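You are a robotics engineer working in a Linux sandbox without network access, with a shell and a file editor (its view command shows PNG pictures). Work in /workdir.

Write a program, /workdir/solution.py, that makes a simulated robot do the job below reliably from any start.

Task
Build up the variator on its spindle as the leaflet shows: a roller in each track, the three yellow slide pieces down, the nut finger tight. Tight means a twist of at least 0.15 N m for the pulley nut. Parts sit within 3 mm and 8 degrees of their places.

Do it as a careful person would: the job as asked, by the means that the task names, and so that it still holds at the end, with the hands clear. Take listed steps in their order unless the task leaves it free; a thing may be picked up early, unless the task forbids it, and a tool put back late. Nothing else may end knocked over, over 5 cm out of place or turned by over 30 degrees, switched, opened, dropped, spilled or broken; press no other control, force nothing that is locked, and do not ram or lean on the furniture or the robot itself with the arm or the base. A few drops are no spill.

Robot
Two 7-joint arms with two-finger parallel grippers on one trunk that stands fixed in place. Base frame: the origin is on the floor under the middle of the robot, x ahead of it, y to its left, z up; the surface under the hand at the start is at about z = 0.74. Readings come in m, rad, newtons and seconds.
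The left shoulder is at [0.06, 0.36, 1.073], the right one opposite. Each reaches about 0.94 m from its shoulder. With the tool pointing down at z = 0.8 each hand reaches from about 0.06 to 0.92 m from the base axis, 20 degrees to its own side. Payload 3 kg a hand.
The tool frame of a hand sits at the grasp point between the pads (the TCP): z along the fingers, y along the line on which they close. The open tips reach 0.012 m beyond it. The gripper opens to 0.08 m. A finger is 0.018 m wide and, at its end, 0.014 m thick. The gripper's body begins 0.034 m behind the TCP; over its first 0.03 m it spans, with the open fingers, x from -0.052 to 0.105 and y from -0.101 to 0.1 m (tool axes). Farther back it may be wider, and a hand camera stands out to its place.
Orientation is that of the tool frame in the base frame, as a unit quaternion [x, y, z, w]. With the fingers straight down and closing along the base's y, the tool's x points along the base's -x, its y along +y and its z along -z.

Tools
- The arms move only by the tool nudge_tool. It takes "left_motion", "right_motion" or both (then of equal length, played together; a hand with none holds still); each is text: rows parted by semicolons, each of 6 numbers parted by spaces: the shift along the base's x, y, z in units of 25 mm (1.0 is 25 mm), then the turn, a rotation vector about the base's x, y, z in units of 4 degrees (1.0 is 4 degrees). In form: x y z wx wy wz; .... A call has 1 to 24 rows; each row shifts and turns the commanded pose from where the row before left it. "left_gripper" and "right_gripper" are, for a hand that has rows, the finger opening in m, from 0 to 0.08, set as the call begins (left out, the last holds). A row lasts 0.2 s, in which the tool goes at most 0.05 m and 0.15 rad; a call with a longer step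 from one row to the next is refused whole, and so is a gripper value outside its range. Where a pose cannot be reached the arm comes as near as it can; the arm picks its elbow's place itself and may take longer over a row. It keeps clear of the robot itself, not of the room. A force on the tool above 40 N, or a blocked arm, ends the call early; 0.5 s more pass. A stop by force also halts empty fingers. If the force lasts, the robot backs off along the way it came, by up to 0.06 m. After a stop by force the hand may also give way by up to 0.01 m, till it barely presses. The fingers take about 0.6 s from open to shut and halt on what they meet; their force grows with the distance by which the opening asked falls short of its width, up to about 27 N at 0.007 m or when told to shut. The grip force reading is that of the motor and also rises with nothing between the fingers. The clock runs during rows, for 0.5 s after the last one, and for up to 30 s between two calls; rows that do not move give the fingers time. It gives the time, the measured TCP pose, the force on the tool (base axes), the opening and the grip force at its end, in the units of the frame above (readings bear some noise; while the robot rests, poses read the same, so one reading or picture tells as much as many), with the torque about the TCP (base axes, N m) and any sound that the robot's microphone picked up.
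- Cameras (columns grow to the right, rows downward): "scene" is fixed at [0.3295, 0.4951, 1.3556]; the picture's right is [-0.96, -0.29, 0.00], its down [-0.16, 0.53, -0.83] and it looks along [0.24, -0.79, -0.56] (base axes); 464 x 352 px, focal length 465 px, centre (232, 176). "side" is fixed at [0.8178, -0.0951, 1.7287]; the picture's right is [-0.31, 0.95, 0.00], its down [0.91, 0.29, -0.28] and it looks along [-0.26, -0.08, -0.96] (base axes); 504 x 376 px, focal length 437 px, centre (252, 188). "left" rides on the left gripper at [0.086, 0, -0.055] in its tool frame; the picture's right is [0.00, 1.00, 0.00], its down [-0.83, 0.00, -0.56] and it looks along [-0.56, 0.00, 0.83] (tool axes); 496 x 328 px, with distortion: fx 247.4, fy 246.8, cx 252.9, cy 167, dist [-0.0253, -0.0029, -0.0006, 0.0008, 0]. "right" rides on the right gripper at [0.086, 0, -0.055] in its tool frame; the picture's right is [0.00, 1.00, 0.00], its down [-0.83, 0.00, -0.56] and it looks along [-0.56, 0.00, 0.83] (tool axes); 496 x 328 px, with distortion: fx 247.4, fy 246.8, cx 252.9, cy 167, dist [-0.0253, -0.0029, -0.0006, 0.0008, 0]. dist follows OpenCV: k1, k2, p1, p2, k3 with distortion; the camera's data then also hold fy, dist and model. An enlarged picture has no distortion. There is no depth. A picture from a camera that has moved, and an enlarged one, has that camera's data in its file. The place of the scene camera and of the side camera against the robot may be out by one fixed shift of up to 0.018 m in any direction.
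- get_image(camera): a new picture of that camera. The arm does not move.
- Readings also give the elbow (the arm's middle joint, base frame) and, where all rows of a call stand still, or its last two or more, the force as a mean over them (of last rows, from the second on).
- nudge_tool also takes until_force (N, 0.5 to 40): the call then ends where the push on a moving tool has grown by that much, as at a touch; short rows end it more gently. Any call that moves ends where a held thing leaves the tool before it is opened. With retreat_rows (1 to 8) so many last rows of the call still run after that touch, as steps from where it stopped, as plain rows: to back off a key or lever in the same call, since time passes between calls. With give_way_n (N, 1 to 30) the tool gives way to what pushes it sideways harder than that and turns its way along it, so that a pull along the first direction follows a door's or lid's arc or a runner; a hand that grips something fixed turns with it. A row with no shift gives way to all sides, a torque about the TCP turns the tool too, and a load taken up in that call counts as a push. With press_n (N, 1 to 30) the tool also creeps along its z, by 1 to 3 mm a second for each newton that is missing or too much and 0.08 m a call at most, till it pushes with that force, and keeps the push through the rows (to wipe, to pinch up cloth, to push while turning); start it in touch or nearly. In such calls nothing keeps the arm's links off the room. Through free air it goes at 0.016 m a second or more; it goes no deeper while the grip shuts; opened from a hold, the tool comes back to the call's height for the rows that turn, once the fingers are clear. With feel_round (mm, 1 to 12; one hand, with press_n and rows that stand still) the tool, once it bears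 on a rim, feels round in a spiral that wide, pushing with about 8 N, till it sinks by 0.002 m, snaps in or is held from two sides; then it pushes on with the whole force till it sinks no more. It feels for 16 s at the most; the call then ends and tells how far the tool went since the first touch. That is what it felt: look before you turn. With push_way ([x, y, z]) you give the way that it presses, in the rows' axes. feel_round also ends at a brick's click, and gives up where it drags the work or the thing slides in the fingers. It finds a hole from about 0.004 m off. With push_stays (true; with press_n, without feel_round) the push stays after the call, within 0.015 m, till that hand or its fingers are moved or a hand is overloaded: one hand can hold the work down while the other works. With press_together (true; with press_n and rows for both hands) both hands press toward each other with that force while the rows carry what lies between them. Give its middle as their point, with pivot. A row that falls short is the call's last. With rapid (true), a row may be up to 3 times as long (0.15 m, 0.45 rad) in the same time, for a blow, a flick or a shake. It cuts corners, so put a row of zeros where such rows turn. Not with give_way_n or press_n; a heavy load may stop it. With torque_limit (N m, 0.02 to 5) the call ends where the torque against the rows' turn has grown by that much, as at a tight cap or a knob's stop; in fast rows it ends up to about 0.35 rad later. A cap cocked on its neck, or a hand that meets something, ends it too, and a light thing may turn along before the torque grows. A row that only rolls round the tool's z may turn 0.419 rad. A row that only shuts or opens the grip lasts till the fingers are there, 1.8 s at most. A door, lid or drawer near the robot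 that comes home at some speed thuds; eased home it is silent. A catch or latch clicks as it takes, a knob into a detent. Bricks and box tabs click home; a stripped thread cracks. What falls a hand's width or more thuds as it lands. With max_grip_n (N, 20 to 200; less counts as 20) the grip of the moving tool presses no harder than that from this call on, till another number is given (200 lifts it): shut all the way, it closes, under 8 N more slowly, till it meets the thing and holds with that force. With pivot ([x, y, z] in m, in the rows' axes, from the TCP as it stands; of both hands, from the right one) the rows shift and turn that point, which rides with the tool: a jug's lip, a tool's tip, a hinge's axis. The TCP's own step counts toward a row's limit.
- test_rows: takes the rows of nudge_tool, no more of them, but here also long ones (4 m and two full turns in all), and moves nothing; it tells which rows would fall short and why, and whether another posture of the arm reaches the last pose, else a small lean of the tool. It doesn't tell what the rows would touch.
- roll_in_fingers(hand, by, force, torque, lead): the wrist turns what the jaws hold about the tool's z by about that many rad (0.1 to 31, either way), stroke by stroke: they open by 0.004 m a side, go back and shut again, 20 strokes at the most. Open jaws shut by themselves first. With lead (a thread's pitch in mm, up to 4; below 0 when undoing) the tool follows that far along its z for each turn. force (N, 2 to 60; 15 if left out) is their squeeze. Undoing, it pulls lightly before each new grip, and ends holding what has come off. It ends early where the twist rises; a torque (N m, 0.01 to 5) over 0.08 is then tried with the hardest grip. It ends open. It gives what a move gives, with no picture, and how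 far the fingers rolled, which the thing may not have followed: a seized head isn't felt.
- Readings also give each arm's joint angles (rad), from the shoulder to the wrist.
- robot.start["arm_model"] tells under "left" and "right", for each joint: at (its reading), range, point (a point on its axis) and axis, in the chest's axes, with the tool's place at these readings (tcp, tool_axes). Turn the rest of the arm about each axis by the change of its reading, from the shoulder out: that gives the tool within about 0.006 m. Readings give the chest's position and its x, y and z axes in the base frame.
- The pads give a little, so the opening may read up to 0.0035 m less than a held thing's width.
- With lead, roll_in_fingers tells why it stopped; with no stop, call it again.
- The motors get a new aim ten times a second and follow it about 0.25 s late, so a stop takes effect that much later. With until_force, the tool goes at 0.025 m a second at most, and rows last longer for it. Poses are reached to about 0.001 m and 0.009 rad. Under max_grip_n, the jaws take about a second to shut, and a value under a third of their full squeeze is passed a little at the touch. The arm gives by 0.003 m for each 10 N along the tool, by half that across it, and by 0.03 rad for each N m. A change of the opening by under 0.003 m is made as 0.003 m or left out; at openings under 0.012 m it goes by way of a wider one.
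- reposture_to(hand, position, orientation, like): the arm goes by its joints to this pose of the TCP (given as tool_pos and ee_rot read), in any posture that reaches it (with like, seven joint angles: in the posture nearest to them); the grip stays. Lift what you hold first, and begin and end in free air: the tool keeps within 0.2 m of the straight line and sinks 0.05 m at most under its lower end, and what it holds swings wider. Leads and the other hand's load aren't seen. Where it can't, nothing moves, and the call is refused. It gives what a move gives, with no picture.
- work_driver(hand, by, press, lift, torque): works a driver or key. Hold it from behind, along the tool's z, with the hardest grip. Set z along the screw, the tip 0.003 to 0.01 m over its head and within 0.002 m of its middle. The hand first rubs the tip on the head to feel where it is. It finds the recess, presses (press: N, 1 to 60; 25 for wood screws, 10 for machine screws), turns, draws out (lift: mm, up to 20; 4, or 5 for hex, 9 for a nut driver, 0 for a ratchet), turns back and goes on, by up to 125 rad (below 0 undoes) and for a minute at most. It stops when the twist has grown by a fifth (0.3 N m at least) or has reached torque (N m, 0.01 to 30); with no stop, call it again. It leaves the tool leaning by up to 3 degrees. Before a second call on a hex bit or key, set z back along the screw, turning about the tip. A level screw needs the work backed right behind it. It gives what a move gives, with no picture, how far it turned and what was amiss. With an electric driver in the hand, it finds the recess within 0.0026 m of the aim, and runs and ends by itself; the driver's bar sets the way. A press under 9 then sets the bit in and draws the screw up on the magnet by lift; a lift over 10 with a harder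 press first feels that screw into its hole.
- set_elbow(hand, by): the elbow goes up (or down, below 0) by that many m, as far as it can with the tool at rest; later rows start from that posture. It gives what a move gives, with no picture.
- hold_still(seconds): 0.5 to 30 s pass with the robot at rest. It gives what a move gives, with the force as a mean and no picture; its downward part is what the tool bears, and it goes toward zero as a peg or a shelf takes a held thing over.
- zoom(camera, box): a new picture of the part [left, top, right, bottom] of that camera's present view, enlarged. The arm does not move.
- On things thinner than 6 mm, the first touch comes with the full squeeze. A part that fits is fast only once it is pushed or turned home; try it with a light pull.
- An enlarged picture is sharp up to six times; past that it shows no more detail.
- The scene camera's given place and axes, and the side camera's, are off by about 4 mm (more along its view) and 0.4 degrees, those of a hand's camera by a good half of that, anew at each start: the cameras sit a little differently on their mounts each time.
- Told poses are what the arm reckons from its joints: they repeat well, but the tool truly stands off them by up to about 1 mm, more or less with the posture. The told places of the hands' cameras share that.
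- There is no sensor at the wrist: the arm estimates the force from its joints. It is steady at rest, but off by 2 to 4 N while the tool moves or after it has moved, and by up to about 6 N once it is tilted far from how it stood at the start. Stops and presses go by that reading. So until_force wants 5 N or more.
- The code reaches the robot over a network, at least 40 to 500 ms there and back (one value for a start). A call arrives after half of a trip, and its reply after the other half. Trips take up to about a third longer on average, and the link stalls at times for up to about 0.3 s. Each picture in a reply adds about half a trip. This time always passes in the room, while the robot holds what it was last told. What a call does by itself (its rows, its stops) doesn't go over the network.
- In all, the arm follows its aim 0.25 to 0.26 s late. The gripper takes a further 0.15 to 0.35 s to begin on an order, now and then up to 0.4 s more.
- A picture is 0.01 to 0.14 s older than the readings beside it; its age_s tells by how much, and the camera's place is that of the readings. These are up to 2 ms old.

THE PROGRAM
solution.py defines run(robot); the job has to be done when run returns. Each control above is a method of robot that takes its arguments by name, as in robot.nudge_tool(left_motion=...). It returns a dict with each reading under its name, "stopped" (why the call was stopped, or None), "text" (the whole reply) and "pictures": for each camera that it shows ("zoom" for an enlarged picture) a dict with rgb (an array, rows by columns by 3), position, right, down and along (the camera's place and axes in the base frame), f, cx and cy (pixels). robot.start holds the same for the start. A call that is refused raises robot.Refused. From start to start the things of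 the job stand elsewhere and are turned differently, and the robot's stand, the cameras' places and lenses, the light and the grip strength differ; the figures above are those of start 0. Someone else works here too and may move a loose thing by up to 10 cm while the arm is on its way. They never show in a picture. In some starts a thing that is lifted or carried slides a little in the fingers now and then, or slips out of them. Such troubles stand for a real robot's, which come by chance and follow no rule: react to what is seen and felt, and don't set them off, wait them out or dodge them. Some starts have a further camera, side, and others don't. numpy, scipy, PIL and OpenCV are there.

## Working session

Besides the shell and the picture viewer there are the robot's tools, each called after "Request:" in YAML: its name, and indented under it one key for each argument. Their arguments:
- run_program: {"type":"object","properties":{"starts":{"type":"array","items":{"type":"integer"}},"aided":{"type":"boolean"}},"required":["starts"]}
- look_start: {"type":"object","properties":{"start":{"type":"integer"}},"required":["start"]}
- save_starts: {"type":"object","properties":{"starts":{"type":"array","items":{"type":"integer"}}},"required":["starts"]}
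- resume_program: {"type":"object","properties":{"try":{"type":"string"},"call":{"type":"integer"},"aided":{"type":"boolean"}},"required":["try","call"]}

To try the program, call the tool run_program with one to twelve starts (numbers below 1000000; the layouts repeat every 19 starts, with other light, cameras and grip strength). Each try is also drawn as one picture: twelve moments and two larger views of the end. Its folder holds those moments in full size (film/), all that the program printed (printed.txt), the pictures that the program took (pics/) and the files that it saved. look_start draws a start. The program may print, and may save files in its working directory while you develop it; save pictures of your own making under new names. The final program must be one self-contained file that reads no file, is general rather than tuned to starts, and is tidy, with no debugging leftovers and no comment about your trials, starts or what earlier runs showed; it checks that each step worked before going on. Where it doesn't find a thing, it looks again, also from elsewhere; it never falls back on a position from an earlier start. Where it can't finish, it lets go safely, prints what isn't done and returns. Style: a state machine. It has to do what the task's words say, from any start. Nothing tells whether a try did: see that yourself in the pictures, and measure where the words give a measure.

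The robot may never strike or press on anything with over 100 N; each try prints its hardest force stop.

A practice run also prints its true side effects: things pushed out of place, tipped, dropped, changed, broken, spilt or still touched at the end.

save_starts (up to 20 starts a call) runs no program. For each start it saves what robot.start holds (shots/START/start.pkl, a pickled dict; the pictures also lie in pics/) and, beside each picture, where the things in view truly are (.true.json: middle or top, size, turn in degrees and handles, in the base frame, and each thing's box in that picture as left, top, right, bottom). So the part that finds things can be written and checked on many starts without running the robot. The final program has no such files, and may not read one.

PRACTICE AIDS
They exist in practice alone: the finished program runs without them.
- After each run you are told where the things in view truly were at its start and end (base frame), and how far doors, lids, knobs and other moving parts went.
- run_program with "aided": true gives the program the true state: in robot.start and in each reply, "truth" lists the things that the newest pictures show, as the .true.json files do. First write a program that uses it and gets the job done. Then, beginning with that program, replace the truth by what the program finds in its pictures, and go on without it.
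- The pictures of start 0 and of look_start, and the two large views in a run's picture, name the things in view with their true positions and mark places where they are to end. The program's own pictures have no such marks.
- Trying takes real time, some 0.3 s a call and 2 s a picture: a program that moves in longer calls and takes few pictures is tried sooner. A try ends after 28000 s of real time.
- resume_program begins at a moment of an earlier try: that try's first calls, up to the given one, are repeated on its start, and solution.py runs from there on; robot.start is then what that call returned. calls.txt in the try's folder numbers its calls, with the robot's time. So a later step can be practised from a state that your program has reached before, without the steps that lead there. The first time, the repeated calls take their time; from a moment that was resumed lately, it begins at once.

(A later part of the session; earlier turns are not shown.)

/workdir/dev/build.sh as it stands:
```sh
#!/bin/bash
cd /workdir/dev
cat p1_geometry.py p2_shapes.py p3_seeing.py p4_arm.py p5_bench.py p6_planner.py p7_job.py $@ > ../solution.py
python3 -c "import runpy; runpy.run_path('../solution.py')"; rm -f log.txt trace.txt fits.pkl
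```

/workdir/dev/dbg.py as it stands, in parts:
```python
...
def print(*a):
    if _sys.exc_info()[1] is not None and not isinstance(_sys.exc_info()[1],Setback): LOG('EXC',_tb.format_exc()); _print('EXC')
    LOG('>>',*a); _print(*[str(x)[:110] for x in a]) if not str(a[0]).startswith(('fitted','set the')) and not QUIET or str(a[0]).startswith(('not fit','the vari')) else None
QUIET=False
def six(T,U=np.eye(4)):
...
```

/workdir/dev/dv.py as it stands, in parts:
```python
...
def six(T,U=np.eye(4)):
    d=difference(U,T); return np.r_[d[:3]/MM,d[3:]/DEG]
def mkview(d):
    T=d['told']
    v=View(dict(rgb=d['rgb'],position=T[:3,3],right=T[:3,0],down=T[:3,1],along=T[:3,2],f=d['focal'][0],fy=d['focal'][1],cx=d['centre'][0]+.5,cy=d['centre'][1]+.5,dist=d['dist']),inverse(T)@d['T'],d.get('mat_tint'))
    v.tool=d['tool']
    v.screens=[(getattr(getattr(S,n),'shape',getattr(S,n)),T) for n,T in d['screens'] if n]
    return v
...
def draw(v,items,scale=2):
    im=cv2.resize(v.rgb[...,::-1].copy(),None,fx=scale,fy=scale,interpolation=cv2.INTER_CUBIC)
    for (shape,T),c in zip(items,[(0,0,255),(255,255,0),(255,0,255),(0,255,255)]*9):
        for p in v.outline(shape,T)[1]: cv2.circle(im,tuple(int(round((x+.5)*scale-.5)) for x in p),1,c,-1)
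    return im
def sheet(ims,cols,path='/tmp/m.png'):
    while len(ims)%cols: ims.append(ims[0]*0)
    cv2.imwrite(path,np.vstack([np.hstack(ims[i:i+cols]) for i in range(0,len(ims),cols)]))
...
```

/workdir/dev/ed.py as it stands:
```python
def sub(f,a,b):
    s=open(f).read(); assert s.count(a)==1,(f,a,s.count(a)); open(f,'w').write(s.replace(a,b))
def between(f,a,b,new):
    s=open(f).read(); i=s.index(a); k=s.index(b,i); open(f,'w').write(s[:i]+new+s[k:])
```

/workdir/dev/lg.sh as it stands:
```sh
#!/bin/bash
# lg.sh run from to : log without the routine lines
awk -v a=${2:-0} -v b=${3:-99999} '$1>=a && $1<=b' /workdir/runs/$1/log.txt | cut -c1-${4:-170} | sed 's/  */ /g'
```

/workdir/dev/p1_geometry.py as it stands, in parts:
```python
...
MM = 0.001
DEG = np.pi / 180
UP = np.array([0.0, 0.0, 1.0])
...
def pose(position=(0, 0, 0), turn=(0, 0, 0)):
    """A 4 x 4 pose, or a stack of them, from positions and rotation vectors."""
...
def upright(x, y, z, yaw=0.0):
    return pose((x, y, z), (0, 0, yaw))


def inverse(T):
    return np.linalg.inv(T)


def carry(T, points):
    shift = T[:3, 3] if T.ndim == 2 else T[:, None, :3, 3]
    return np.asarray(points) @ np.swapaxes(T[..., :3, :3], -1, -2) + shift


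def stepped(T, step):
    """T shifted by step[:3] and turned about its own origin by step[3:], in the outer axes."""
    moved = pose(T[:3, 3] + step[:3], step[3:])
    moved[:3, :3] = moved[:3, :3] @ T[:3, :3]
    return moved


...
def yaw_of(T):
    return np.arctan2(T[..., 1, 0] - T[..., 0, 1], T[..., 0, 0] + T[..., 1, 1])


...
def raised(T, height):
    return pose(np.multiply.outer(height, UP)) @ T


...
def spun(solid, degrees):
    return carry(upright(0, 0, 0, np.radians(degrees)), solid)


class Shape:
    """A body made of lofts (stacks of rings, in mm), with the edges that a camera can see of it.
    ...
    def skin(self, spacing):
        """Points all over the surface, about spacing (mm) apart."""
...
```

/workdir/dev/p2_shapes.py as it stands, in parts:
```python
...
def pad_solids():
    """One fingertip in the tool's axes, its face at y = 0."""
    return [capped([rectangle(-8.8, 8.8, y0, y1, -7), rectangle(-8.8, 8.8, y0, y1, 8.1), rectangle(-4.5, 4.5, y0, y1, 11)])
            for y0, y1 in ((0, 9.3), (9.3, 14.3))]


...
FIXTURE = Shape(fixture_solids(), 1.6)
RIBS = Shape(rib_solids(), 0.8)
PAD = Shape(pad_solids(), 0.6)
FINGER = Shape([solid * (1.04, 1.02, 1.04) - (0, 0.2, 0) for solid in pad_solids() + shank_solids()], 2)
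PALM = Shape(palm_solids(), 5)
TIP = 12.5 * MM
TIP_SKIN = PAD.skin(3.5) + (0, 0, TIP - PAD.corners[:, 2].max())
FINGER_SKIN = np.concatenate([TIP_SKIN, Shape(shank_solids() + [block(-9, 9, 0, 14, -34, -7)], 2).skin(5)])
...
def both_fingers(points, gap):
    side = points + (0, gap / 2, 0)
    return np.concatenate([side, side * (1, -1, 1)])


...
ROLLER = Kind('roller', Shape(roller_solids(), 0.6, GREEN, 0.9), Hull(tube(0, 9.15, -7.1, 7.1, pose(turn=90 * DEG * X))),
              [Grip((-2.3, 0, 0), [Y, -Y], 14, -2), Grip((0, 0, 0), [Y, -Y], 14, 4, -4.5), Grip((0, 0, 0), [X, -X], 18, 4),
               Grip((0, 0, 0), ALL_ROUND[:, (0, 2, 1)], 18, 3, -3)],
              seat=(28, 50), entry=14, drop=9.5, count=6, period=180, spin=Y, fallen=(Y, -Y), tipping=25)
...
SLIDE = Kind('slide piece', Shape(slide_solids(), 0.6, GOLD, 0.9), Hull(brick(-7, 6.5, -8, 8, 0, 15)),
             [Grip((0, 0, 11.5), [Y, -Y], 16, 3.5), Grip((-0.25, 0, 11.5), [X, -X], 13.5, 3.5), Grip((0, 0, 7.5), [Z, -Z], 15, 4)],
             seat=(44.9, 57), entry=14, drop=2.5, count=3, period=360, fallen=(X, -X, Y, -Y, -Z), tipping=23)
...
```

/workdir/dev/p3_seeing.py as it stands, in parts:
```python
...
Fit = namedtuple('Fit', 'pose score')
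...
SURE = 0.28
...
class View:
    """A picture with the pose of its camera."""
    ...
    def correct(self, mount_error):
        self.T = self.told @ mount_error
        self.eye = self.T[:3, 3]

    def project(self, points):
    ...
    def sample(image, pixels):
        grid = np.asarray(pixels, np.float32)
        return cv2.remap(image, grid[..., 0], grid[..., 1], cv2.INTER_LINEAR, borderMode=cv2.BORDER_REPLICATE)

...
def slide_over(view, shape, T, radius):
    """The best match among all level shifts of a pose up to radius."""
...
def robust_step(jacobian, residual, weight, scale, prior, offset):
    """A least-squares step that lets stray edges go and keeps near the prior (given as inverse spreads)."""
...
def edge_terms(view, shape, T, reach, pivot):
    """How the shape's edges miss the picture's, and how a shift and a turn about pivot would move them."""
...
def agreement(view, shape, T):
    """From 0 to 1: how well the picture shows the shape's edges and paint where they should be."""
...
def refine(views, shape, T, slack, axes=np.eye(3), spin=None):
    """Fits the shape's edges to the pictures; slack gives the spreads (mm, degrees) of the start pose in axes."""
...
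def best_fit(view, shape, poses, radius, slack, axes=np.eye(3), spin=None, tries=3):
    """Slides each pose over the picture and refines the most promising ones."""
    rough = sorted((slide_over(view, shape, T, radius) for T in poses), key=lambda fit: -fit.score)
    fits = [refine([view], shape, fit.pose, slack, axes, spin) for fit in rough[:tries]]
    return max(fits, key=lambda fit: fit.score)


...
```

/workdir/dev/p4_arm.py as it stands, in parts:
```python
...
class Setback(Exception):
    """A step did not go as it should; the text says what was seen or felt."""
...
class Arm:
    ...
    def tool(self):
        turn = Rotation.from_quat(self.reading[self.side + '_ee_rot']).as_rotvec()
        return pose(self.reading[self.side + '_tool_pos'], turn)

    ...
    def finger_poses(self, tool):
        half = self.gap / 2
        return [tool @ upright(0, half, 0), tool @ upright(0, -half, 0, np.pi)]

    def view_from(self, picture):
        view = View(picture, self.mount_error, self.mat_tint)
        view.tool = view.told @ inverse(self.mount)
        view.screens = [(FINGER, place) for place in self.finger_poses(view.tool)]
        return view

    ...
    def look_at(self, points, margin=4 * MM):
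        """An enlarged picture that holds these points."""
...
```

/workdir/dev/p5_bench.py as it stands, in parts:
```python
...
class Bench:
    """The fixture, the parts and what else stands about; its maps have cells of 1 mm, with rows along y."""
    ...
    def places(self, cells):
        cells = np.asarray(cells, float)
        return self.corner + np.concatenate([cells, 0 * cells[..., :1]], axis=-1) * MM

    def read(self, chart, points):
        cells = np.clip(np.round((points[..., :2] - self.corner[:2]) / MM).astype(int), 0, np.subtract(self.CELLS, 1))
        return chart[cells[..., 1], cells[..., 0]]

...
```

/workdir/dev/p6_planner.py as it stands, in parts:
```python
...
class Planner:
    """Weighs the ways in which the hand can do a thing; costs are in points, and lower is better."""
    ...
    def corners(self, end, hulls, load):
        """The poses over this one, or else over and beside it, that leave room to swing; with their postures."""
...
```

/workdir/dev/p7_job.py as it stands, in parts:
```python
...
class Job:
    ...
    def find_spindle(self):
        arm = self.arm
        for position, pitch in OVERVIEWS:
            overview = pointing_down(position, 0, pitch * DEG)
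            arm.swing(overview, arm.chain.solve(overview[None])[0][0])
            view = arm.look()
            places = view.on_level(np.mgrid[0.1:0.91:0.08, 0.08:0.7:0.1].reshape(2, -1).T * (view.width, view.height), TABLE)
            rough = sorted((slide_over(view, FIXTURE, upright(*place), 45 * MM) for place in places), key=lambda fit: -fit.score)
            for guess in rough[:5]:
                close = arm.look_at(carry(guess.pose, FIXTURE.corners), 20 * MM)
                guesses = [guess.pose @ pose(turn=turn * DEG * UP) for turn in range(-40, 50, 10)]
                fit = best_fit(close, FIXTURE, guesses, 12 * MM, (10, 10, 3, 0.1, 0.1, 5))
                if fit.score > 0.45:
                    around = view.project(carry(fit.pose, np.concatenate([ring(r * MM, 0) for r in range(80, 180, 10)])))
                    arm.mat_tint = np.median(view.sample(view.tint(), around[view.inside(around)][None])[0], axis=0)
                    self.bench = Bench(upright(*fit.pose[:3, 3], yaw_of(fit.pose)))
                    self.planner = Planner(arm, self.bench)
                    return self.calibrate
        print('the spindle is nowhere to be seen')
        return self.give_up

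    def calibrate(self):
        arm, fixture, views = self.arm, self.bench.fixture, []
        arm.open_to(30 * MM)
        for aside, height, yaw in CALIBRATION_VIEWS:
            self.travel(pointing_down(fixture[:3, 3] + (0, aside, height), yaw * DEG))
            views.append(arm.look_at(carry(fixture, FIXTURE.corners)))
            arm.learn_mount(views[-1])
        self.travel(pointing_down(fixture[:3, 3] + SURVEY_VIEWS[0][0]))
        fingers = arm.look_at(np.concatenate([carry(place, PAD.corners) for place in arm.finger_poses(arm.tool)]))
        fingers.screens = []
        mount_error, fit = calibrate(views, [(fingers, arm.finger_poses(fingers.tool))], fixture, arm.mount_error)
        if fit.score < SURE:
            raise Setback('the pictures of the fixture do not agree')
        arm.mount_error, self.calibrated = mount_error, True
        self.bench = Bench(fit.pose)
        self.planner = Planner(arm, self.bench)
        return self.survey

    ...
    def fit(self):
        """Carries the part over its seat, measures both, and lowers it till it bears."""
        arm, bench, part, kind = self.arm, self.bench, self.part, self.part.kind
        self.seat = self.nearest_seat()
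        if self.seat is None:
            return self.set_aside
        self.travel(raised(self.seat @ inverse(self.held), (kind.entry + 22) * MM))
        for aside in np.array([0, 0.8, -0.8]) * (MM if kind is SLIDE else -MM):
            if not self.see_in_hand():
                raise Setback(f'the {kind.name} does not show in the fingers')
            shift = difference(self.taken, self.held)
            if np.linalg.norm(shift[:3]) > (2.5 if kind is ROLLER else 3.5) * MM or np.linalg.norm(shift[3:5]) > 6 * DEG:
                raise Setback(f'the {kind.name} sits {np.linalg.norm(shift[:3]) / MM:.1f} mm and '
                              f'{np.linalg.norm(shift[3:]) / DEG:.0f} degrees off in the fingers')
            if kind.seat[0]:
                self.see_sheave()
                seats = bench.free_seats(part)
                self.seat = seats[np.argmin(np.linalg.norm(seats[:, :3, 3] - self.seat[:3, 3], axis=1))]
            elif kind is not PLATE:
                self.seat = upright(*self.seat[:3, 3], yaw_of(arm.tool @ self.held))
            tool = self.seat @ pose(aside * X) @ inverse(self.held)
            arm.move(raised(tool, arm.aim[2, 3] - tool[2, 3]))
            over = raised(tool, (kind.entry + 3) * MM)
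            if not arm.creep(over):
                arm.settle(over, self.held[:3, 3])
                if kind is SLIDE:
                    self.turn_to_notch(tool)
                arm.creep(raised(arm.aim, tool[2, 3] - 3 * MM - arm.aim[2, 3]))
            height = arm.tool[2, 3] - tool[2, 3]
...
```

View /tmp/m.png

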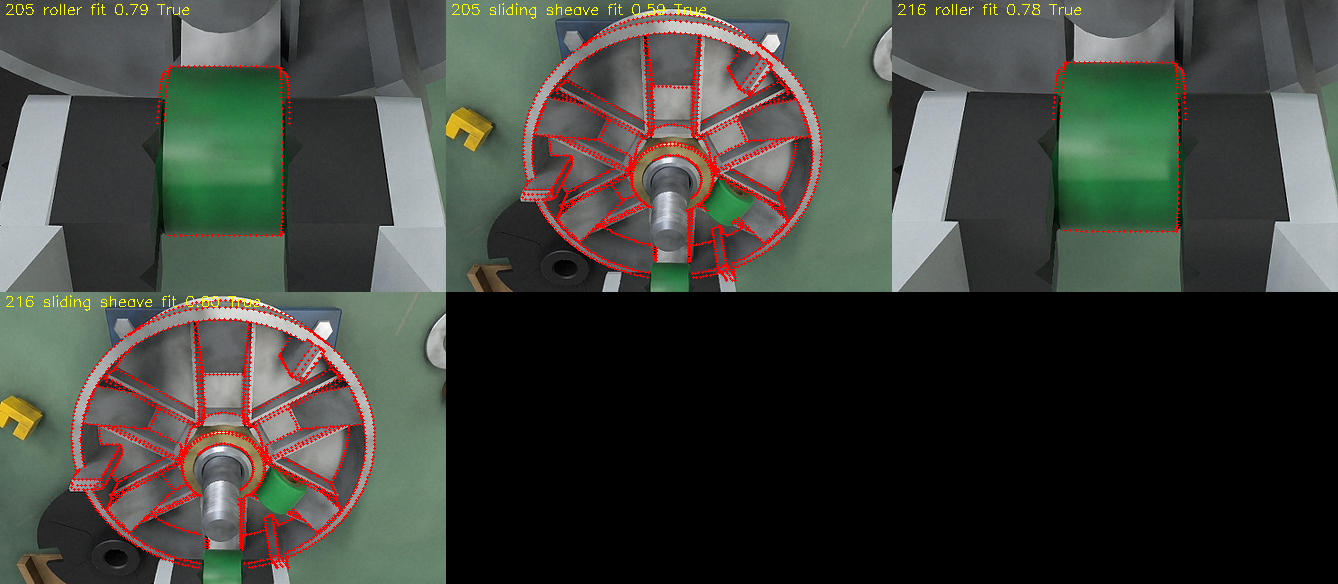

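```bash
cd /workdir/dev; for r in ../runs/040*; do grep calibrated $r/log.txt | cut -c12-140 | sed 's/  */ /g'; done; ./lg.sh 040_start22 358 999 150 | grep "sits\|let go at\|press_home" | head -24
```

```text
 calibrated [ 2. 0.2 -3.6 0.3 -0.2 0.1] [ 632.8 -186. 739.6 0. 0. -0. ] [14.8 17.6]
 calibrated [ 1.3 -2.3 -6.2 0.1 0.1 -0.2] [ 633.1 -235.5 735.8 0. 0. 0.2] [18.2 15. ]
 calibrated [ 1.2 0.4 -2. -0.1 -0. -0.2] [ 482.8 -284.3 740.1 0. 0. 0.1] [15.8 18.2]
 calibrated [ 1.3 0.6 0.6 -0.2 -0.1 0.1] [ 483.1 -184.3 740. 0. 0. 0. ] [17. 16.]
 calibrated [-0.6 1.2 2.4 -0.1 0.1 0.5] [ 582.9 -284.5 740.1 0. 0. 0. ] [18.5 16.8]
 calibrated [-2.8 3.3 1.3 0.3 -0.1 -0.2] [ 583. -185.3 740. 0. 0. 0. ] [20.7 14.3]
 calibrated [-2. 1.4 -3.7 -0.1 -0.1 -0. ] [ 482.9 -184.9 740.2 0. 0. -0.1] [19.1 10.2]
 calibrated [-0.1 1. -0.9 0.3 -0.1 0. ] [ 534.4 -235.3 740.6 0. 0. -0.1] [16.3 17.2]
 calibrated [-0.5 1. -4. 0.1 -0.3 0.1] [ 482.8 -284.3 739.9 0. 0. 0.1] [18.9 15.9]
 calibrated [ 1. -0.5 1.7 -0.1 -0.3 0.1] [ 582.1 -185. 739.8 0. 0. 0. ] [19.7 14.4]
 calibrated [-0.1 1.8 -1.3 -0.2 0.2 -0.1] [ 584.2 -185.5 741.3 0. 0. -0.2] [21.1 10.5]
 calibrated [ 0.3 -0.3 -3.6 0.1 0.2 -0.2] [ 632.5 -184.6 739.9 0. 0. 0.2] [15.6 15.2]
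 393 69 let go at [-0.6 0.2 0.1 -0. -0.3 0. ]
 419 71 let go at [-0.1 0. 9.4 0.3 -0.1 -0.3]
 419 72 sits roller True 0.8 [-1.2 0.4 0.7 0.1 -0.2]
 481 77 let go at [-1.2 -1.2 -3.3 -0.1 0.1 -0. ]
 543 82 let go at [-1.1 -0.8 -3.7 -0. 0.1 -0. ]
 600 87 let go at [-0.6 -1.6 -3.3 -0.1 0.1 0. ]
 657 92 let go at [-0.9 -0.6 0.4 -0.5 -0.1 0. ]
 718 97 let go at [-0.7 0. 0.4 -0.1 -0.6 0. ]
 775 101 let go at [-0.5 -0.5 1.4 0.1 0.2 -0. ]
 829 106 let go at [-0.8 -0.6 -2.9 -0.2 -0.3 0. ]
 888 111 let go at [-2. -0.9 -3.6 -0.1 -0.3 0.2]
 938 116 let go at [ 124.1 -224.9 52.3 -0. -0. -44. ]
```

```bash
cd /workdir/dev; ls ../runs/040_start22/pics | head -40 | tr '\n' ' '; cat ../runs/040_start22/pics/$(ls ../runs/040_start22/pics | grep json | sed -n 8p); head -32 ../runs/040_start22/calls.txt | tr '\n' '|'; ls *.py | tr '\n' ' '
```

```text
000_left.json 000_left.png 000_right.json 000_right.png 000_scene.json 000_scene.png 000_side.json 000_side.png 004_right.json 004_right.png 005_zoom.json 005_zoom.png 009_zoom.json 009_zoom.png 011_zoom.json 011_zoom.png 014_zoom.json 014_zoom.png 016_zoom.json 016_zoom.png 018_zoom.json 018_zoom.png 021_zoom.json 021_zoom.png 023_zoom.json 023_zoom.png 025_zoom.json 025_zoom.png 028_zoom.json 028_zoom.png 030_zoom.json 030_zoom.png 033_zoom.json 033_zoom.png 034_zoom.json 034_zoom.png 035_zoom.json 035_zoom.png 036_zoom.json 036_zoom.png {"position": [0.5524, -0.2861, 0.9962], "right": [0.0003, 1.0, -0.0033], "down": [0.8288, 0.0017, 0.5595], "along": [0.5595, -0.0028, -0.8288], "f": 679.3, "cx": 108.1, "cy": 360.0, "age_s": 0.092}1 3.0 s nudge_tool|2 5.3 s reposture_to|3 5.4 s get_image|4 6.4 s zoom|5 9.4 s nudge_tool|6 10.9 s reposture_to|7 11.0 s zoom|8 12.9 s reposture_to|9 13.0 s zoom|10 16.2 s reposture_to|11 16.3 s zoom|12 18.6 s reposture_to|13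 18.8 s zoom|14 21.1 s reposture_to|15 21.2 s zoom|16 23.6 s reposture_to|17 23.7 s zoom|18 26.0 s reposture_to|19 26.1 s zoom|20 27.7 s reposture_to|21 27.8 s zoom|22 30.8 s reposture_to|23 30.9 s zoom|24 33.2 s reposture_to|25 33.3 s zoom|26 36.1 s reposture_to|27 36.2 s zoom|28 36.4 s zoom|29 36.5 s zoom|30 36.7 s zoom|31 36.9 s zoom|32 37.1 s zoom|c1.py c2.py dbg.py dv.py e1.py e10.py e2.py e3.py e4.py e5.py e6.py e7.py e8.py e9.py ed.py lib0.py m1.py m2.py m3.py m4.py m5.py mont.py o1.py o10.py o11.py o12.py o13.py o2.py o3.py o4.py o5.py o6.py o7.py o8.py o9.py off.py p1_geometry.py p2_shapes.py p3_seeing.py p4_arm.py p5_bench.py p6_planner.py p7_job.py rs.py stress.py t1.py t2.py t3.py vis.py x1.py x2.py x3.py 
```

```bash
cd /workdir/dev; cat > cal.py <<'E'
from dv import *
from PIL import Image
def load(run):
    d=pickle.load(open(f'/workdir/runs/{run}/first.pkl','rb'))
    fs=sorted(glob.glob(f'/workdir/runs/{run}/pics/*_zoom.json'))
    pics=[dict(json.load(open(f)),rgb=np.array(Image.open(f[:-4]+'png').convert('RGB'))) for f in fs[:14]]
    k=next(i for i in range(len(pics)) if pics[i]['position'][2]>0.74+0.24 and i>0 and abs(pics[i]['along'][1])<0.02 and abs(pics[i+1]['position'][1]-pics[i]['position'][1]+0.1)<0.01)
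    gap=float([l for l in open(f'/workdir/runs/{run}/trace.txt') if 'right_gripper' in l][0].split('gap ')[1].split()[0])*MM
    def mk(p):
        v=View(p,np.eye(4),d['mat_tint']); v.tool=v.told@inverse(d['mount']); v.places=[v.tool@upright(0,gap/2,0),v.tool@upright(0,-gap/2,0,np.pi)]
        v.screens=[(FINGER,pl) for pl in v.places]; return v
    views=[mk(p) for p in pics[k:k+9]]; f=mk(pics[k+9]); f.screens=[]
    close=mk(pics[k-1]); close.screens=[]
    return d,views,f,close
def first_guess(d,close):
    g=upright(*d['fixture'][:2,3],0.74)
    fit=best_fit(close,FIXTURE,[g],12*MM,(10,10,3,.1,.1,5)); return upright(*fit.pose[:3,3],yaw_of(fit.pose))
if __name__=='__main__':
    ims=[]
    for run in sys.argv[1:]:
        d,views,f,close=load(run); g=first_guess(d,close)
        me,fit=calibrate(views,[(f,f.places)],g,np.eye(4))
        print(run,six(g),'->',six(me),six(fit.pose),round(fit.score,2),[round(agreement(f,PAD,p),2) for p in f.places],'was',six(d['mount_error']))
        ims.append(draw(f,[(PAD,p) for p in f.places],1.4))
    sheet(ims,2)
E
python3 cal.py 040_start22 040_start36 040_start25 040_start33
```

```text
040_start22 [ 637.7 -237.4  731.5    0.     0.    -0.2] -> [ 1.3 -2.3 -6.2  0.1  0.1 -0.2] [ 633.1 -235.5  735.9    0.     0.     0.2] 0.66 [0.28, 0.11] was [ 1.3 -2.3 -6.2  0.1  0.1 -0.2]
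040_start36 [ 582.6 -186.7  738.     0.     0.    -0.2] -> [-0.1  1.8 -1.3 -0.2  0.2 -0.1] [ 584.2 -185.5  741.3    0.     0.    -0.2] 0.68 [0.33, 0.26] was [-0.1  1.8 -1.3 -0.2  0.2 -0.1]
040_start25 [ 482.6 -285.3  738.     0.     0.    -0.5] -> [ 1.2  0.4 -2.  -0.1 -0.  -0.2] [ 482.8 -284.3  740.1    0.     0.     0.1] 0.51 [0.45, 0.26] was [ 1.2  0.4 -2.  -0.1 -0.  -0.2]
040_start33 [ 535.9 -234.7  739.9    0.     0.    -0.6] -> [-0.1  1.  -0.9  0.3 -0.1  0. ] [ 534.4 -235.3  740.6    0.     0.    -0.1] 0.63 [0.45, 0.31] was [-0.1  1.  -0.9  0.3 -0.1  0. ]
```

View /tmp/m.png

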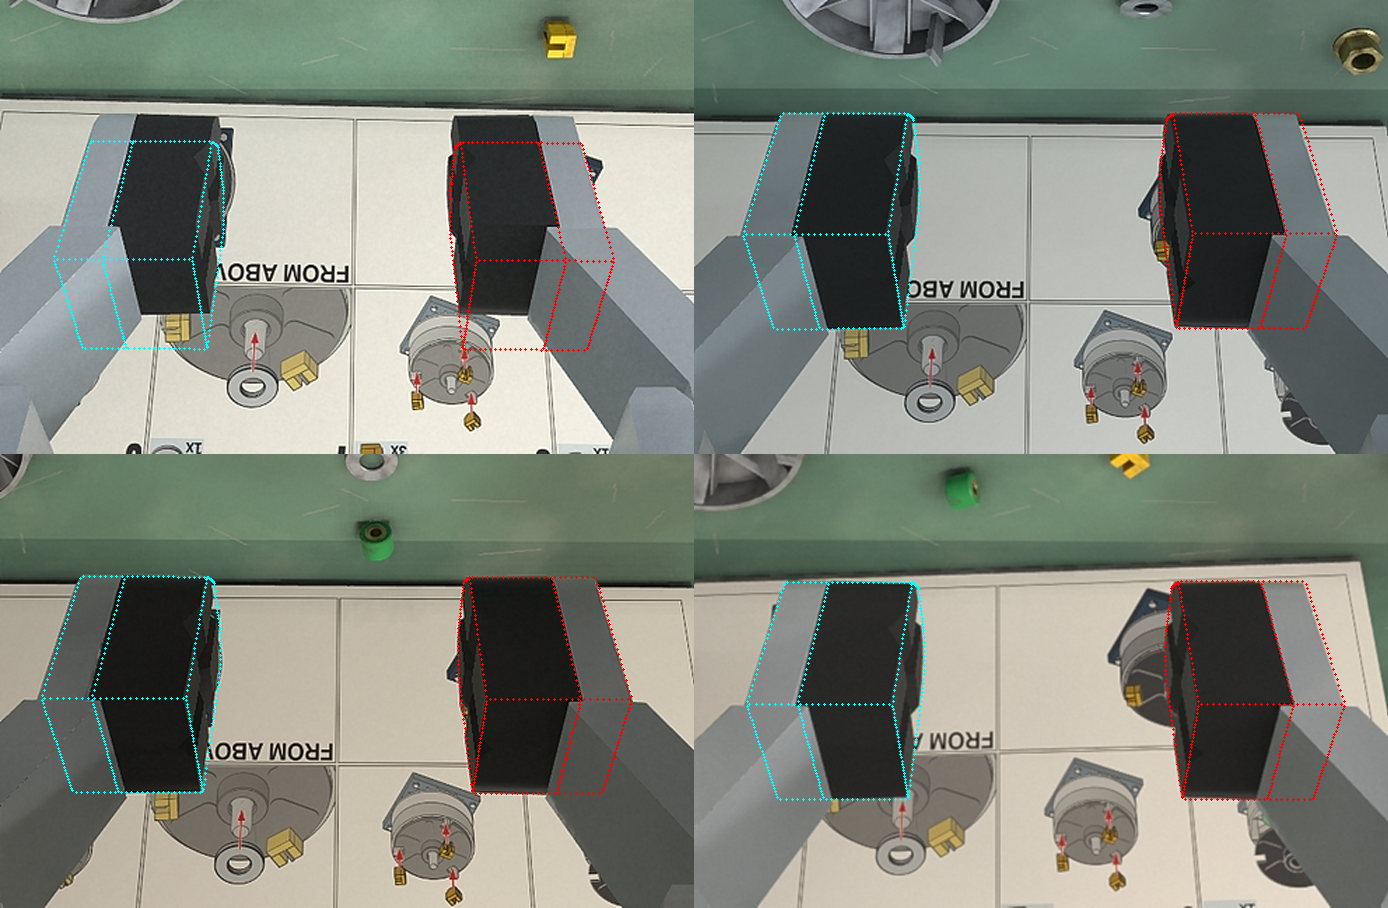

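```bash
cd /workdir/dev; cat > /tmp/ed3.py <<'E'
from ed import *
s=open('p3_seeing.py').read(); i=s.index('def calibrate(')
open('p3_seeing.py','w').write(s[:i]+'''def adjust(sights, fixture, mount_error, reaches):
    """Fits the hand camera's seat and the fixture's pose to pictures of the fixture and of the fingertips."""
    prior = np.diag(1 / np.array([4 * MM] * 3 + [0.5 * DEG] * 3 + [20 * MM] * 3 + [5 * DEG]))
    total = np.zeros(10)
    for reach in reaches:
        rows = []
        for view, shape in sights:
            view.correct(mount_error)
            by_camera, offset, weight = edge_terms(view, shape, fixture if shape is FIXTURE else view.tool, reach, view.eye)
            by_fixture = np.zeros((len(offset), 4))
            if shape is FIXTURE:
                by_fixture[:, :3] = by_camera[:, :3]
                by_fixture[:, 3] = by_camera[:, 5] + np.cross(view.eye - fixture[:3, 3], by_camera[:, :3])[:, 2]
            else:
                weight = weight * 0.1
            rows.append((np.c_[-by_camera @ np.kron(np.eye(2), view.T[:3, :3]), by_fixture], offset, weight))
        jacobian, offset, weight = (np.concatenate(column) for column in zip(*rows))
        step = robust_step(jacobian, offset, weight, reach / 4, prior, total)
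        total += step
        mount_error = mount_error @ pose(step[:3], step[3:6])
        fixture = stepped(fixture, np.r_[step[6:9], 0, 0, step[9]])
    for view, _ in sights:
        view.correct(mount_error)
    return fixture, mount_error


def calibrate(views, fingers, pads, fixture):
    """The fixture's pose and the hand camera's true seat; only the picture of the fingers tells the camera's height."""
    sights = [(view, FIXTURE) for view in views]
    fixture, mount_error = adjust(sights, fixture, np.eye(4), (24, 16, 10, 6, 4))
    fingers.correct(mount_error)
    seen = best_fit(fingers, pads, raised(fingers.tool, np.arange(-12, 13) * MM), 1 * MM, (1, 1, 2, 0.01, 0.01, 0.01), tries=6)
    lift = fingers.tool[2, 3] - seen.pose[2, 3]
    mount_error = inverse(fingers.told) @ raised(fingers.T, lift)
    fixture, mount_error = adjust(sights + [(fingers, pads)], raised(fixture, lift), mount_error, (8, 6, 4, 3, 2, 2))
    return Fit(fixture, min([seen.score] + [agreement(view, FIXTURE, fixture) for view in views])), mount_error
''')
between('p7_job.py','        fingers = arm.look_at(np.concatenate','        if fit.score < SURE:\n            raise Setback(\'the pictures','''        pads = Shape([spun(solid + (0, arm.gap / MM / 2, 0), turn) for solid in pad_solids() for turn in (0, 180)], 0.6)
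        fingers = arm.look_at(carry(arm.tool, pads.corners), 7 * MM)
        fingers.screens = []
        fit, mount_error = calibrate(views, fingers, pads, fixture)
''')
sub('p7_job.py',"'the pictures of the fixture do not agree'","'the pictures of the fixture and the fingers do not agree'")
sub('p2_shapes.py','PAD = Shape(pad_solids(), 0.6)\n','PAD = Shape(pad_solids(), 2)\n')
E
PYTHONPATH=.:$PYTHONPATH python3 /tmp/ed3.py; cat > cal2.py <<'E'
from cal import *
import time
_bf=S.best_fit; got=[]
def bf(*a,**k):
    r=_bf(*a,**k); got.append(r); return r
S.best_fit=bf
for run in sorted(os.listdir('/workdir/runs')) if len(sys.argv)<2 else sys.argv[1:]:
    if not os.path.exists(f'/workdir/runs/{run}/first.pkl'): continue
    try: d,views,f,close=load(run)
    except StopIteration: continue
    g=first_guess(d,close); gap=np.linalg.norm(f.places[0][:3,3]-f.places[1][:3,3]); t=time.time()
    pads=Shape([spun(solid+(0,gap/MM/2,0),turn) for solid in pad_solids() for turn in (0,180)],0.6)
    fit,me=calibrate(views,f,pads,g)
    print(run[:3],run[9:],six(fit.pose)[:3],'d',six(fit.pose,d['fixture'])[:3],six(me,d['mount_error'])[:3],'seen',six(got[-1].pose,f.tool)[:3],f'{got[-1].score:.2f} {agreement(f,pads,f.tool):.2f} {min(agreement(v,FIXTURE,fit.pose) for v in views):.2f}'.replace('0.','.'),flush=True)
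E
python3 cal2.py | sed 's/  */ /g; s/\[ /[/g'
```

```text
029 10 [483.4 -184.7 740.2] d [-0. 0. 0.] [0. 0. -0.] seen [-0. -0.1 -1.4] .50 .48 .67
029 11 [583.6 -284.5 740.7] d [-0. -0. 0.] [-0. 0. -0.] seen [-0.1 -0.2 1.8] .51 .44 .51
029 12 [583.1 -184.6 740.1] d [-0. -0. 0.] [0. -0. -0.] seen [-0.5 -0.2 -1.2] .50 .38 .63
029 3 [632.8 -234.7 739.1] d [0. -0. -1.9] [0. -1.1 1.6] seen [-0.3 -0.1 1.5] .50 .46 .61
029 8 [632.9 -284. 740.5] d [-0. -0. -0.] [-0. 0. 0.] seen [-0. 0.1 -0.1] .47 .47 .59
029 9 [482.6 -184.8 739.7] d [-0. -0. 0.] [0. 0. -0.] seen [-0.2 0. -1.2] .48 .47 .60
032 13 [482.6 -185.4 740. ] d [-0. -0. 0.] [0. 0. -0.] seen [-0.3 0.1 -3.2] .46 .45 .56
032 14 [533. -234.4 740.3] d [0. -0. -0.] [0. -0. 0.] seen [-0.4 0. -2. ] .45 .43 .57
032 15 [483.2 -284.7 739.7] d [0. 0. -0.] [-0. -0. 0.] seen [-0.1 0. 1. ] .51 .51 .63
032 16 [582.9 -185.8 739.7] d [-0. -0. 0.] [-0. 0. -0.] seen [-0.5 -0.2 2.7] .50 .35 .64
032 17 [582.8 -184.9 742.1] d [-0. 0. 1.4] [0. 0.8 -1.2] seen [-0.3 -0.1 -7. ] .49 .39 .48
032 18 [633. -185.1 739.8] d [0. 0. 0.] [-0. -0. -0.] seen [-0. -0.1 -3.3] .51 .49 .66
035 0 [632.6 -184.6 740.1] d [-0. 0. 0.] [-0. 0. 0.] seen [-0.1 0.1 0.3] .47 .42 .67
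035 1 [683.4 -234.8 739.9] d [-0. 0. -0.] [0. -0. -0.] seen [-0.2 -0.1 0.3] .47 .44 .63
035 2 [533.3 -234.9 740.2] d [0. 0. -0.] [-0. -0. 0.] seen [-0.2 -0.1 1.4] .50 .46 .68
035 4 [532.4 -284.6 740. ] d [-0. 0. 0.] [0. 0. -0.] seen [-0.1 0.2 -1.5] .48 .42 .65
035 5 [633.3 -184.9 740.1] d [0. 0. 0.] [0. 0. -0.] seen [-0.6 -0.1 -3.1] .50 .38 .65
035 7 [582.6 -285.6 739.8] d [0. 0. -0.] [-0. -0. 0.] seen [-0.5 -0.1 3.5] .53 .41 .68
039 1 [683.4 -234.8 739.8] d [0. -0. 0.] [0. 0. -0.] seen [0.1 0.1 -0.5] .45 .44 .56
039 10 [483.5 -184.8 740. ] d [0. 0. 0.] [0. 0. -0.] seen [0. -0.1 -1.2] .48 .45 .68
039 2 [533.4 -234.9 740.2] d [0. -0. 0.] [0. -0. -0.] seen [-0.2 -0.2 3.6] .49 .38 .64
039 4 [532.5 -284.6 740. ] d [0. 0. 0.] [-0. -0. -0.] seen [-0.3 0.2 -0.1] .48 .38 .68
039 5 [633.2 -184.7 740.2] d [0. -0. -0.] [0. -0. -0.] seen [-0.5 -0.1 -1.9] .49 .40 .69
039 7 [582.6 -285.6 739.6] d [-0. -0. -0.] [-0. -0. 0.] seen [-0.3 -0.1 2. ] .51 .43 .71
040 19 [632.8 -186. 739.6] d [-0. -0. 0.] [0. 0. -0.] seen [-0.5 -0.1 -3.4] .50 .42 .66
040 22 [633.1 -235.4 740. ] d [0. 0. 4.2] [0. 2.4 -3.5] seen [-0.8 -0.1 -7.5] .50 .37 .66
040 25 [482.8 -284.3 740.1] d [-0. -0. 0.] [0. 0. -0.] seen [-0.6 -0.2 -4.4] .50 .36 .51
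040 28 [483.1 -184.3 740. ] d [-0. 0. 0.] [0. -0. -0.] seen [-0.1 0.1 -0.8] .51 .49 .62
040 30 [582.9 -284.5 740.1] d [-0. 0. 0.] [-0. -0. -0.] seen [-0.1 0.1 1.1] .50 .48 .67
040 31 [583. -185.3 740. ] d [0. -0. 0.] [-0. 0. 0.] seen [-0.3 -0.2 -0.5] .46 .29 .67
040 32 [482.9 -184.9 740.2] d [-0. -0. 0.] [-0. 0. -0.] seen [-0.1 0.1 -0.9] .46 .44 .65
040 33 [534.4 -235.3 740.6] d [-0. -0. 0.] [-0. 0. -0.] seen [-0.2 -0.2 -1.1] .48 .38 .63
040 34 [482.8 -284.3 740. ] d [0. -0. 0.] [0. 0. -0.] seen [0.1 0.2 -4.2] .49 .38 .69
040 35 [582.1 -185. 739.8] d [-0. -0. 0.] [0. 0. 0.] seen [-0.5 0.1 -0.2] .49 .44 .66
040 36 [584.2 -185.5 741.3] d [-0. 0. 0.] [-0. 0. -0.] seen [-0.1 -0.3 -2.7] .50 .29 .67
040 37 [632.5 -184.6 739.9] d [-0. 0. 0.] [-0. 0. -0.] seen [0. -0. -0.8] .46 .45 .62
```

```bash
cd /workdir/dev; cat > /tmp/t2.py <<'E'
from cal import *
ims=[]
for run in ('029_start3','032_start17','040_start36','040_start31'):
    d,views,f,close=load(run); g=first_guess(d,close); gap=np.linalg.norm(f.places[0][:3,3]-f.places[1][:3,3])
    pads=Shape([spun(solid+(0,gap/MM/2,0),turn) for solid in pad_solids() for turn in (0,180)],0.6)
    fit,me=calibrate(views,f,pads,g); print(run,six(me),six(d['mount_error']),[round(agreement(v,FIXTURE,fit.pose),2) for v in views])
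    ims.append(draw(f,[(pads,f.tool)],1.4)[70:390])
sheet(ims,2)
E
PYTHONPATH=.:$PYTHONPATH python3 /tmp/t2.py
```

```text
029_start3 [-4.2 -1.6  1.2  0.2 -0.1  0.2] [-4.3 -0.6 -0.4  0.2 -0.1  0.2] [0.7, 0.74, 0.71, 0.68, 0.61, 0.76, 0.68, 0.72, 0.75]
032_start17 [ 0.2  0.6  0.1  0.3 -0.1  0.2] [ 0.2 -0.2  1.3  0.3 -0.1  0.2] [0.58, 0.75, 0.48, 0.72, 0.61, 0.64, 0.61, 0.71, 0.79]
040_start36 [-0.1  1.8 -1.3 -0.2  0.2 -0.1] [-0.1  1.8 -1.3 -0.2  0.2 -0.1] [0.67, 0.73, 0.68, 0.7, 0.74, 0.71, 0.7, 0.75, 0.8]
040_start31 [-2.8  3.3  1.3  0.3 -0.1 -0.2] [-2.8  3.3  1.3  0.3 -0.1 -0.2] [0.68, 0.7, 0.67, 0.67, 0.68, 0.7, 0.69, 0.73, 0.74]
```

View /tmp/m.png

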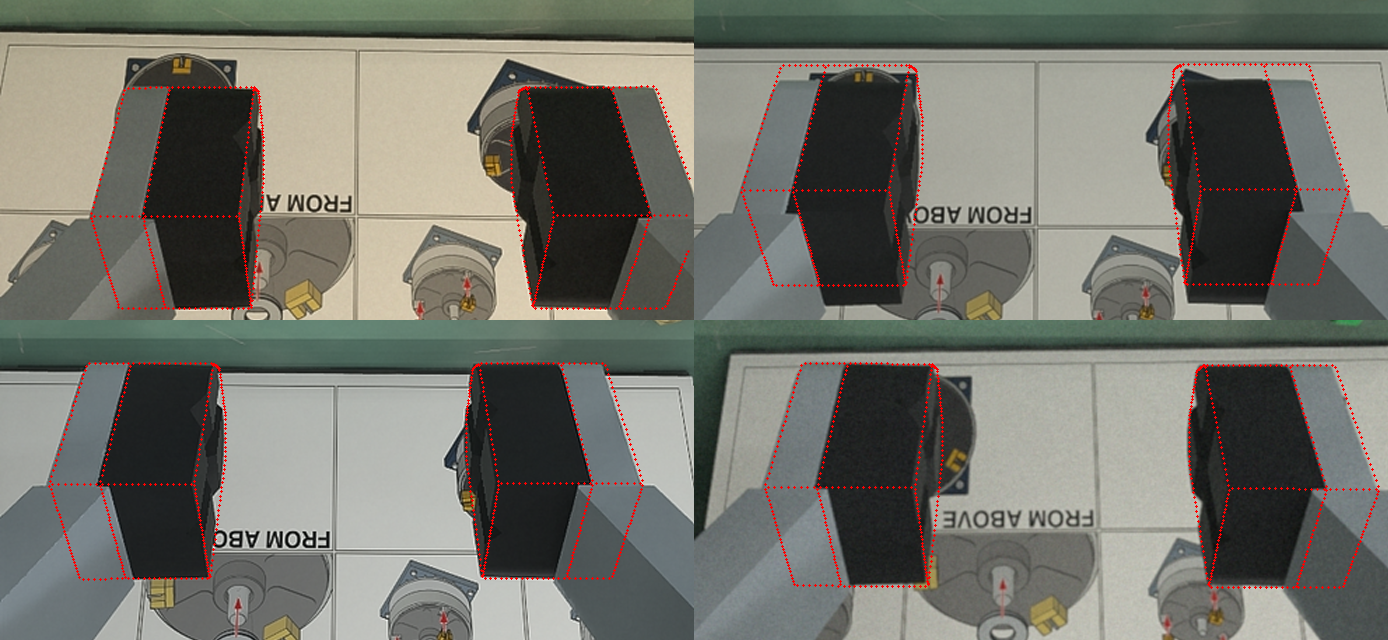

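```bash
cd /workdir/dev; cat > /tmp/t2.py <<'E'
from cal import *
import matplotlib; matplotlib.use('Agg'); import matplotlib.pyplot as plt
E
python3 -c "import matplotlib" 2>&1 | tail -1; cat > /tmp/t2.py <<'E'
from cal import *
for run in ('032_start17','029_start3','040_start22'):
    d,views,f,close=load(run); g=first_guess(d,close); gap=np.linalg.norm(f.places[0][:3,3]-f.places[1][:3,3])
    pads=Shape([spun(solid+(0,gap/MM/2,0),turn) for solid in pad_solids() for turn in (0,180)],0.6)
    fx,me=adjust([(v,FIXTURE) for v in views],g,np.eye(4),(24,16,10,6,4)); f.correct(me); print(run,six(fx)[:3],six(me))
    L=np.arange(-10,8)
    r=[slide_over(f,pads,raised(f.tool,l*MM),1*MM) for l in L]
    print(' rough',' '.join(f'{l}:{x.score*100:.0f}' for l,x in zip(L,r)))
    q=[refine([f],pads,x.pose,(1,1,2,.01,.01,.01)) for x in r]
    print(' fine ',' '.join(f'{six(x.pose,f.tool)[2]:.1f}:{x.score*100:.0f}' for l,x in zip(L,q)))
E
PYTHONPATH=.:$PYTHONPATH python3 /tmp/t2.py
```

```text
ModuleNotFoundError: No module named 'matplotlib'
032_start17 [ 582.8 -184.9  735. ] [ 0.1 -3.4  5.9  0.3 -0.1  0.2]
 rough -10:26 -9:28 -8:33 -7:38 -6:35 -5:36 -4:35 -3:28 -2:23 -1:21 0:20 1:18 2:17 3:17 4:17 5:16 6:14 7:13
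 fine  -9.0:33 -9.0:33 -7.0:49 -7.0:49 -7.0:49 -4.8:48 -4.8:48 -4.8:48 -3.7:35 -1.5:28 -0.1:27 0.6:26 1.5:25 2.8:22 3.9:25 3.9:25 5.4:21 6.1:22
029_start3 [ 632.7 -234.7  740.3] [-4.3 -0.9  0.   0.2 -0.1  0.2]
 rough -10:16 -9:17 -8:18 -7:20 -6:22 -5:23 -4:23 -3:25 -2:27 -1:32 0:34 1:38 2:38 3:31 4:25 5:23 6:22 7:21
 fine  -8.6:23 -8.4:24 -7.8:26 -5.9:31 -5.8:30 -5.8:31 -3.3:30 -2.3:31 -1.4:37 -0.4:39 1.4:50 1.5:50 1.5:50 1.5:49 2.5:35 4.7:32 5.9:31 6.2:31
040_start22 [ 633.1 -235.5  732. ] [ 1.3 -4.5 -3.   0.1  0.1 -0.2]
 rough -10:37 -9:37 -8:36 -7:37 -6:28 -5:23 -4:21 -3:20 -2:19 -1:18 0:17 1:15 2:15 3:15 4:13 5:12 6:12 7:13
 fine  -9.7:38 -9.6:39 -7.5:50 -7.5:50 -7.5:50 -7.5:50 -5.7:34 -4.0:30 -2.8:30 -1.6:30 -1.4:29 0.4:24 1.7:25 2.4:25 3.2:22 4.4:20 6.9:19 6.9:19
```

```bash
cd /workdir/dev; cat > /tmp/t2.py <<'E'
from cal import *
data=[]
for run in sorted(os.listdir('/workdir/runs')):
    if not os.path.exists(f'/workdir/runs/{run}/first.pkl'): continue
    try: d,views,f,close=load(run)
    except StopIteration: continue
    g=first_guess(d,close); gap=np.linalg.norm(f.places[0][:3,3]-f.places[1][:3,3])
    fx,me=adjust([(v,FIXTURE) for v in views],g,np.eye(4),(24,16,10,6,4)); f.correct(me); data.append((run,f,gap,fx[2,3]))
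pickle.dump([(r,dict(rgb=f.rgb,T=f.T,told=f.told,focal=f.focal,centre=f.centre,dist=f.dist,tool=f.tool,screens=[]),g,z) for r,f,g,z in data],open('/tmp/fing.pkl','wb'))
E
PYTHONPATH=.:$PYTHONPATH python3 /tmp/t2.py; cat > /tmp/t3.py <<'E'
from dv import *
data=pickle.load(open('/tmp/fing.pkl','rb'))
def rim(gap,grow):
    return np.array([(x+grow*dx,s*(gap/2/MM+y),z+grow*dz) for s in (1,-1) for y in np.arange(2,8.1,1) for x,z,dx,dz in ((8.8,8.1,.55,.83),(-8.8,-7,-.55,-.83))])*MM
L=np.arange(-12,12,.2)*MM
out=[]
for run,d,gap,z in data:
    f=mkview(d); tools=raised(f.tool,L)
    b=[f.sample(f.smooth,f.project(carry(tools,rim(gap,g)))).mean((1,2)) for g in (.3,-.3)]
    c=b[0]-b[1]; k=np.argmax(c); far=np.abs(L-L[k])>1.2*MM
    out.append(f'{run[9:]}:{(z-L[k])*1000:.1f}({c[k]:.0f}/{c[far].max():.0f})')
print(' '.join(out))
E
PYTHONPATH=.:$PYTHONPATH python3 /tmp/t3.py
```

```text
10:740.2(75/6) 11:740.7(78/6) 12:740.0(68/12) 3:739.1(66/11) 8:740.3(57/11) 9:739.8(81/9) 13:740.0(51/9) 14:740.2(75/10) 15:739.8(53/6) 16:739.6(74/9) 17:740.0(70/12) 18:739.7(87/9) 0:740.1(57/15) 1:739.9(71/5) 2:740.3(87/7) 4:739.9(55/5) 5:740.1(77/11) 7:739.7(73/11) 1:739.7(62/6) 10:740.0(77/5) 2:740.1(90/6) 4:739.9(59/5) 5:740.1(77/12) 7:739.5(70/12) 19:739.5(61/15) 22:740.0(79/7) 25:740.1(70/6) 28:739.9(75/9) 30:740.1(81/6) 31:740.0(73/9) 32:740.2(58/6) 33:740.5(73/5) 34:739.9(53/6) 35:739.8(66/11) 36:741.3(57/6) 37:739.8(72/7)
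```

```bash
cd /workdir/dev; cat > /tmp/ed3.py <<'E'
from ed import *
s=open('p3_seeing.py').read(); i=s.index('def adjust(')
open('p3_seeing.py','w').write(s[:i]+'''def calibrate(views, fixture):
    """The fixture's pose and the hand camera's true seat, but for a height that is common to both."""
    prior = np.diag(1 / np.array([4 * MM] * 3 + [0.5 * DEG] * 3 + [20 * MM] * 3 + [5 * DEG]))
    total, mount_error = np.zeros(10), np.eye(4)
    for reach in (24, 16, 10, 6, 4, 3, 2, 2):
        rows = []
        for view in views:
            view.correct(mount_error)
            jacobian, offset, weight = edge_terms(view, FIXTURE, fixture, reach, view.eye)
            by_yaw = jacobian[:, 5] + np.cross(view.eye - fixture[:3, 3], jacobian[:, :3])[:, 2]
            rows.append((np.c_[-jacobian @ np.kron(np.eye(2), view.T[:3, :3]), jacobian[:, :3], by_yaw], offset, weight))
        jacobian, offset, weight = (np.concatenate(column) for column in zip(*rows))
        step = robust_step(jacobian, offset, weight, reach / 4, prior, total)
        total += step
        mount_error = mount_error @ pose(step[:3], step[3:6])
        fixture = stepped(fixture, np.r_[step[6:9], 0, 0, step[9]])
    return Fit(fixture, min(agreement(view, FIXTURE, fixture) for view in views)), mount_error


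def camera_lift(view, gap):
    """How far the camera has to be raised for the black pads to end where the picture shows, or None."""
    ends = np.array([(side * 8.8, y, z) for side, z in ((1, 8.1), (-1, -7)) for y in range(2, 9)]) * MM
    lifts = np.arange(-14, 14, 0.1) * MM
    outside, inside = (view.sample(view.smooth, view.project(carry(raised(view.tool, -lifts), both_fingers(points, gap))))
                       for points in (ends * (1.025, 1, 1.025), ends * (0.975, 1, 0.975)))
    contrast = np.mean(outside - inside, axis=(1, 2))
    return lifts[np.argmax(contrast)] if contrast.max() > 20 else None
''')
between('p7_job.py','        pads = Shape([spun','        self.planner = Planner(arm, self.bench)\n        return self.survey','''        fingers = arm.look_at(carry(arm.tool, both_fingers(TIP_SKIN, arm.gap)), 7 * MM)
        fit, mount_error = calibrate(views, fixture)
        fingers.correct(mount_error)
        lift = camera_lift(fingers, arm.gap)
        if fit.score < SURE or lift is None:
            raise Setback('the pictures of the fixture and the fingers do not agree')
        arm.mount_error, self.calibrated = inverse(fingers.told) @ raised(fingers.T, lift), True
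        self.bench = Bench(raised(fit.pose, lift))
''')
sub('p2_shapes.py','PAD = Shape(pad_solids(), 2)\n','')
sub('p2_shapes.py','TIP_SKIN = PAD.skin(3.5) + (0, 0, TIP - PAD.corners[:, 2].max())','TIP_SKIN = Shape(pad_solids(), 2).skin(3.5) + (0, 0, TIP - 11 * MM)')
E
PYTHONPATH=.:$PYTHONPATH python3 /tmp/ed3.py; grep -n "PAD\b\|finger_poses" p?_*.py; cat > cal2.py <<'E'
from cal import *
out=[]
for run in sorted(os.listdir('/workdir/runs')) if len(sys.argv)<2 else sys.argv[1:]:
    if not os.path.exists(f'/workdir/runs/{run}/first.pkl'): continue
    try: d,views,f,close=load(run)
    except StopIteration: continue
    g=first_guess(d,close); gap=np.linalg.norm(f.places[0][:3,3]-f.places[1][:3,3])
    fit,me=calibrate(views,g); f.correct(me); lift=camera_lift(f,gap); me=inverse(f.told)@raised(f.T,lift)
    out.append(np.r_[six(raised(fit.pose,lift),d['fixture'])[:3],six(me,d['mount_error']),fit.score,lift*1000])
out=np.array(out); np.set_printoptions(precision=2); print(np.median(out,0)); print(np.sort(np.abs(out),0)[-4:]); print(out[:,9].min())
E
python3 cal2.py
```

```text
p4_arm.py:154:    def finger_poses(self, tool):
p4_arm.py:161:        view.screens = [(FINGER, place) for place in self.finger_poses(view.tool)]
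[-0.    0.    0.01 -0.02  0.   -0.01 -0.    0.    0.    0.64  1.05]
[[ 0.01  0.01  0.16  0.05  0.09  0.12  0.    0.01  0.01  0.69  5.9 ]
 [ 0.01  0.01  0.68  0.06  0.34  0.59  0.01  0.01  0.01  0.69  7.4 ]
 [ 0.02  0.01  1.89  0.06  1.08  1.56  0.01  0.01  0.01  0.69  8.  ]
 [ 0.04  0.01  4.15  0.07  2.35  3.42  0.01  0.02  0.01  0.69 10.6 ]]
0.5213687332767537
```

```bash
cd /workdir/dev; cat > /tmp/ed4.py <<'E'
from ed import *
sub('p3_seeing.py','np.arange(-14, 14, 0.1)','np.arange(-20, 20, 0.1)')
between('p4_arm.py','    def finger_poses(self, tool):','    def view_from','')
sub('p4_arm.py','[(FINGER, place) for place in self.finger_poses(view.tool)]','[(FINGER, view.tool @ pose(turn=turn * UP) @ pose(self.gap / 2 * Y)) for turn in (0, np.pi)]')
sub('p7_job.py','for aside in np.array([0, 0.8, -0.8]) * (MM if kind is SLIDE else -MM):','for aside in np.outer([0, 0.8 * MM, -0.8 * MM], Y if kind is ROLLER else X):')
sub('p7_job.py','pose(aside * X) @ inverse','pose(aside) @ inverse')
E
PYTHONPATH=.:$PYTHONPATH python3 /tmp/ed4.py; sed -i 's/^QUIET=False/QUIET=True/' dbg.py; ./build.sh dbg.py
```

```text
(no output)
```

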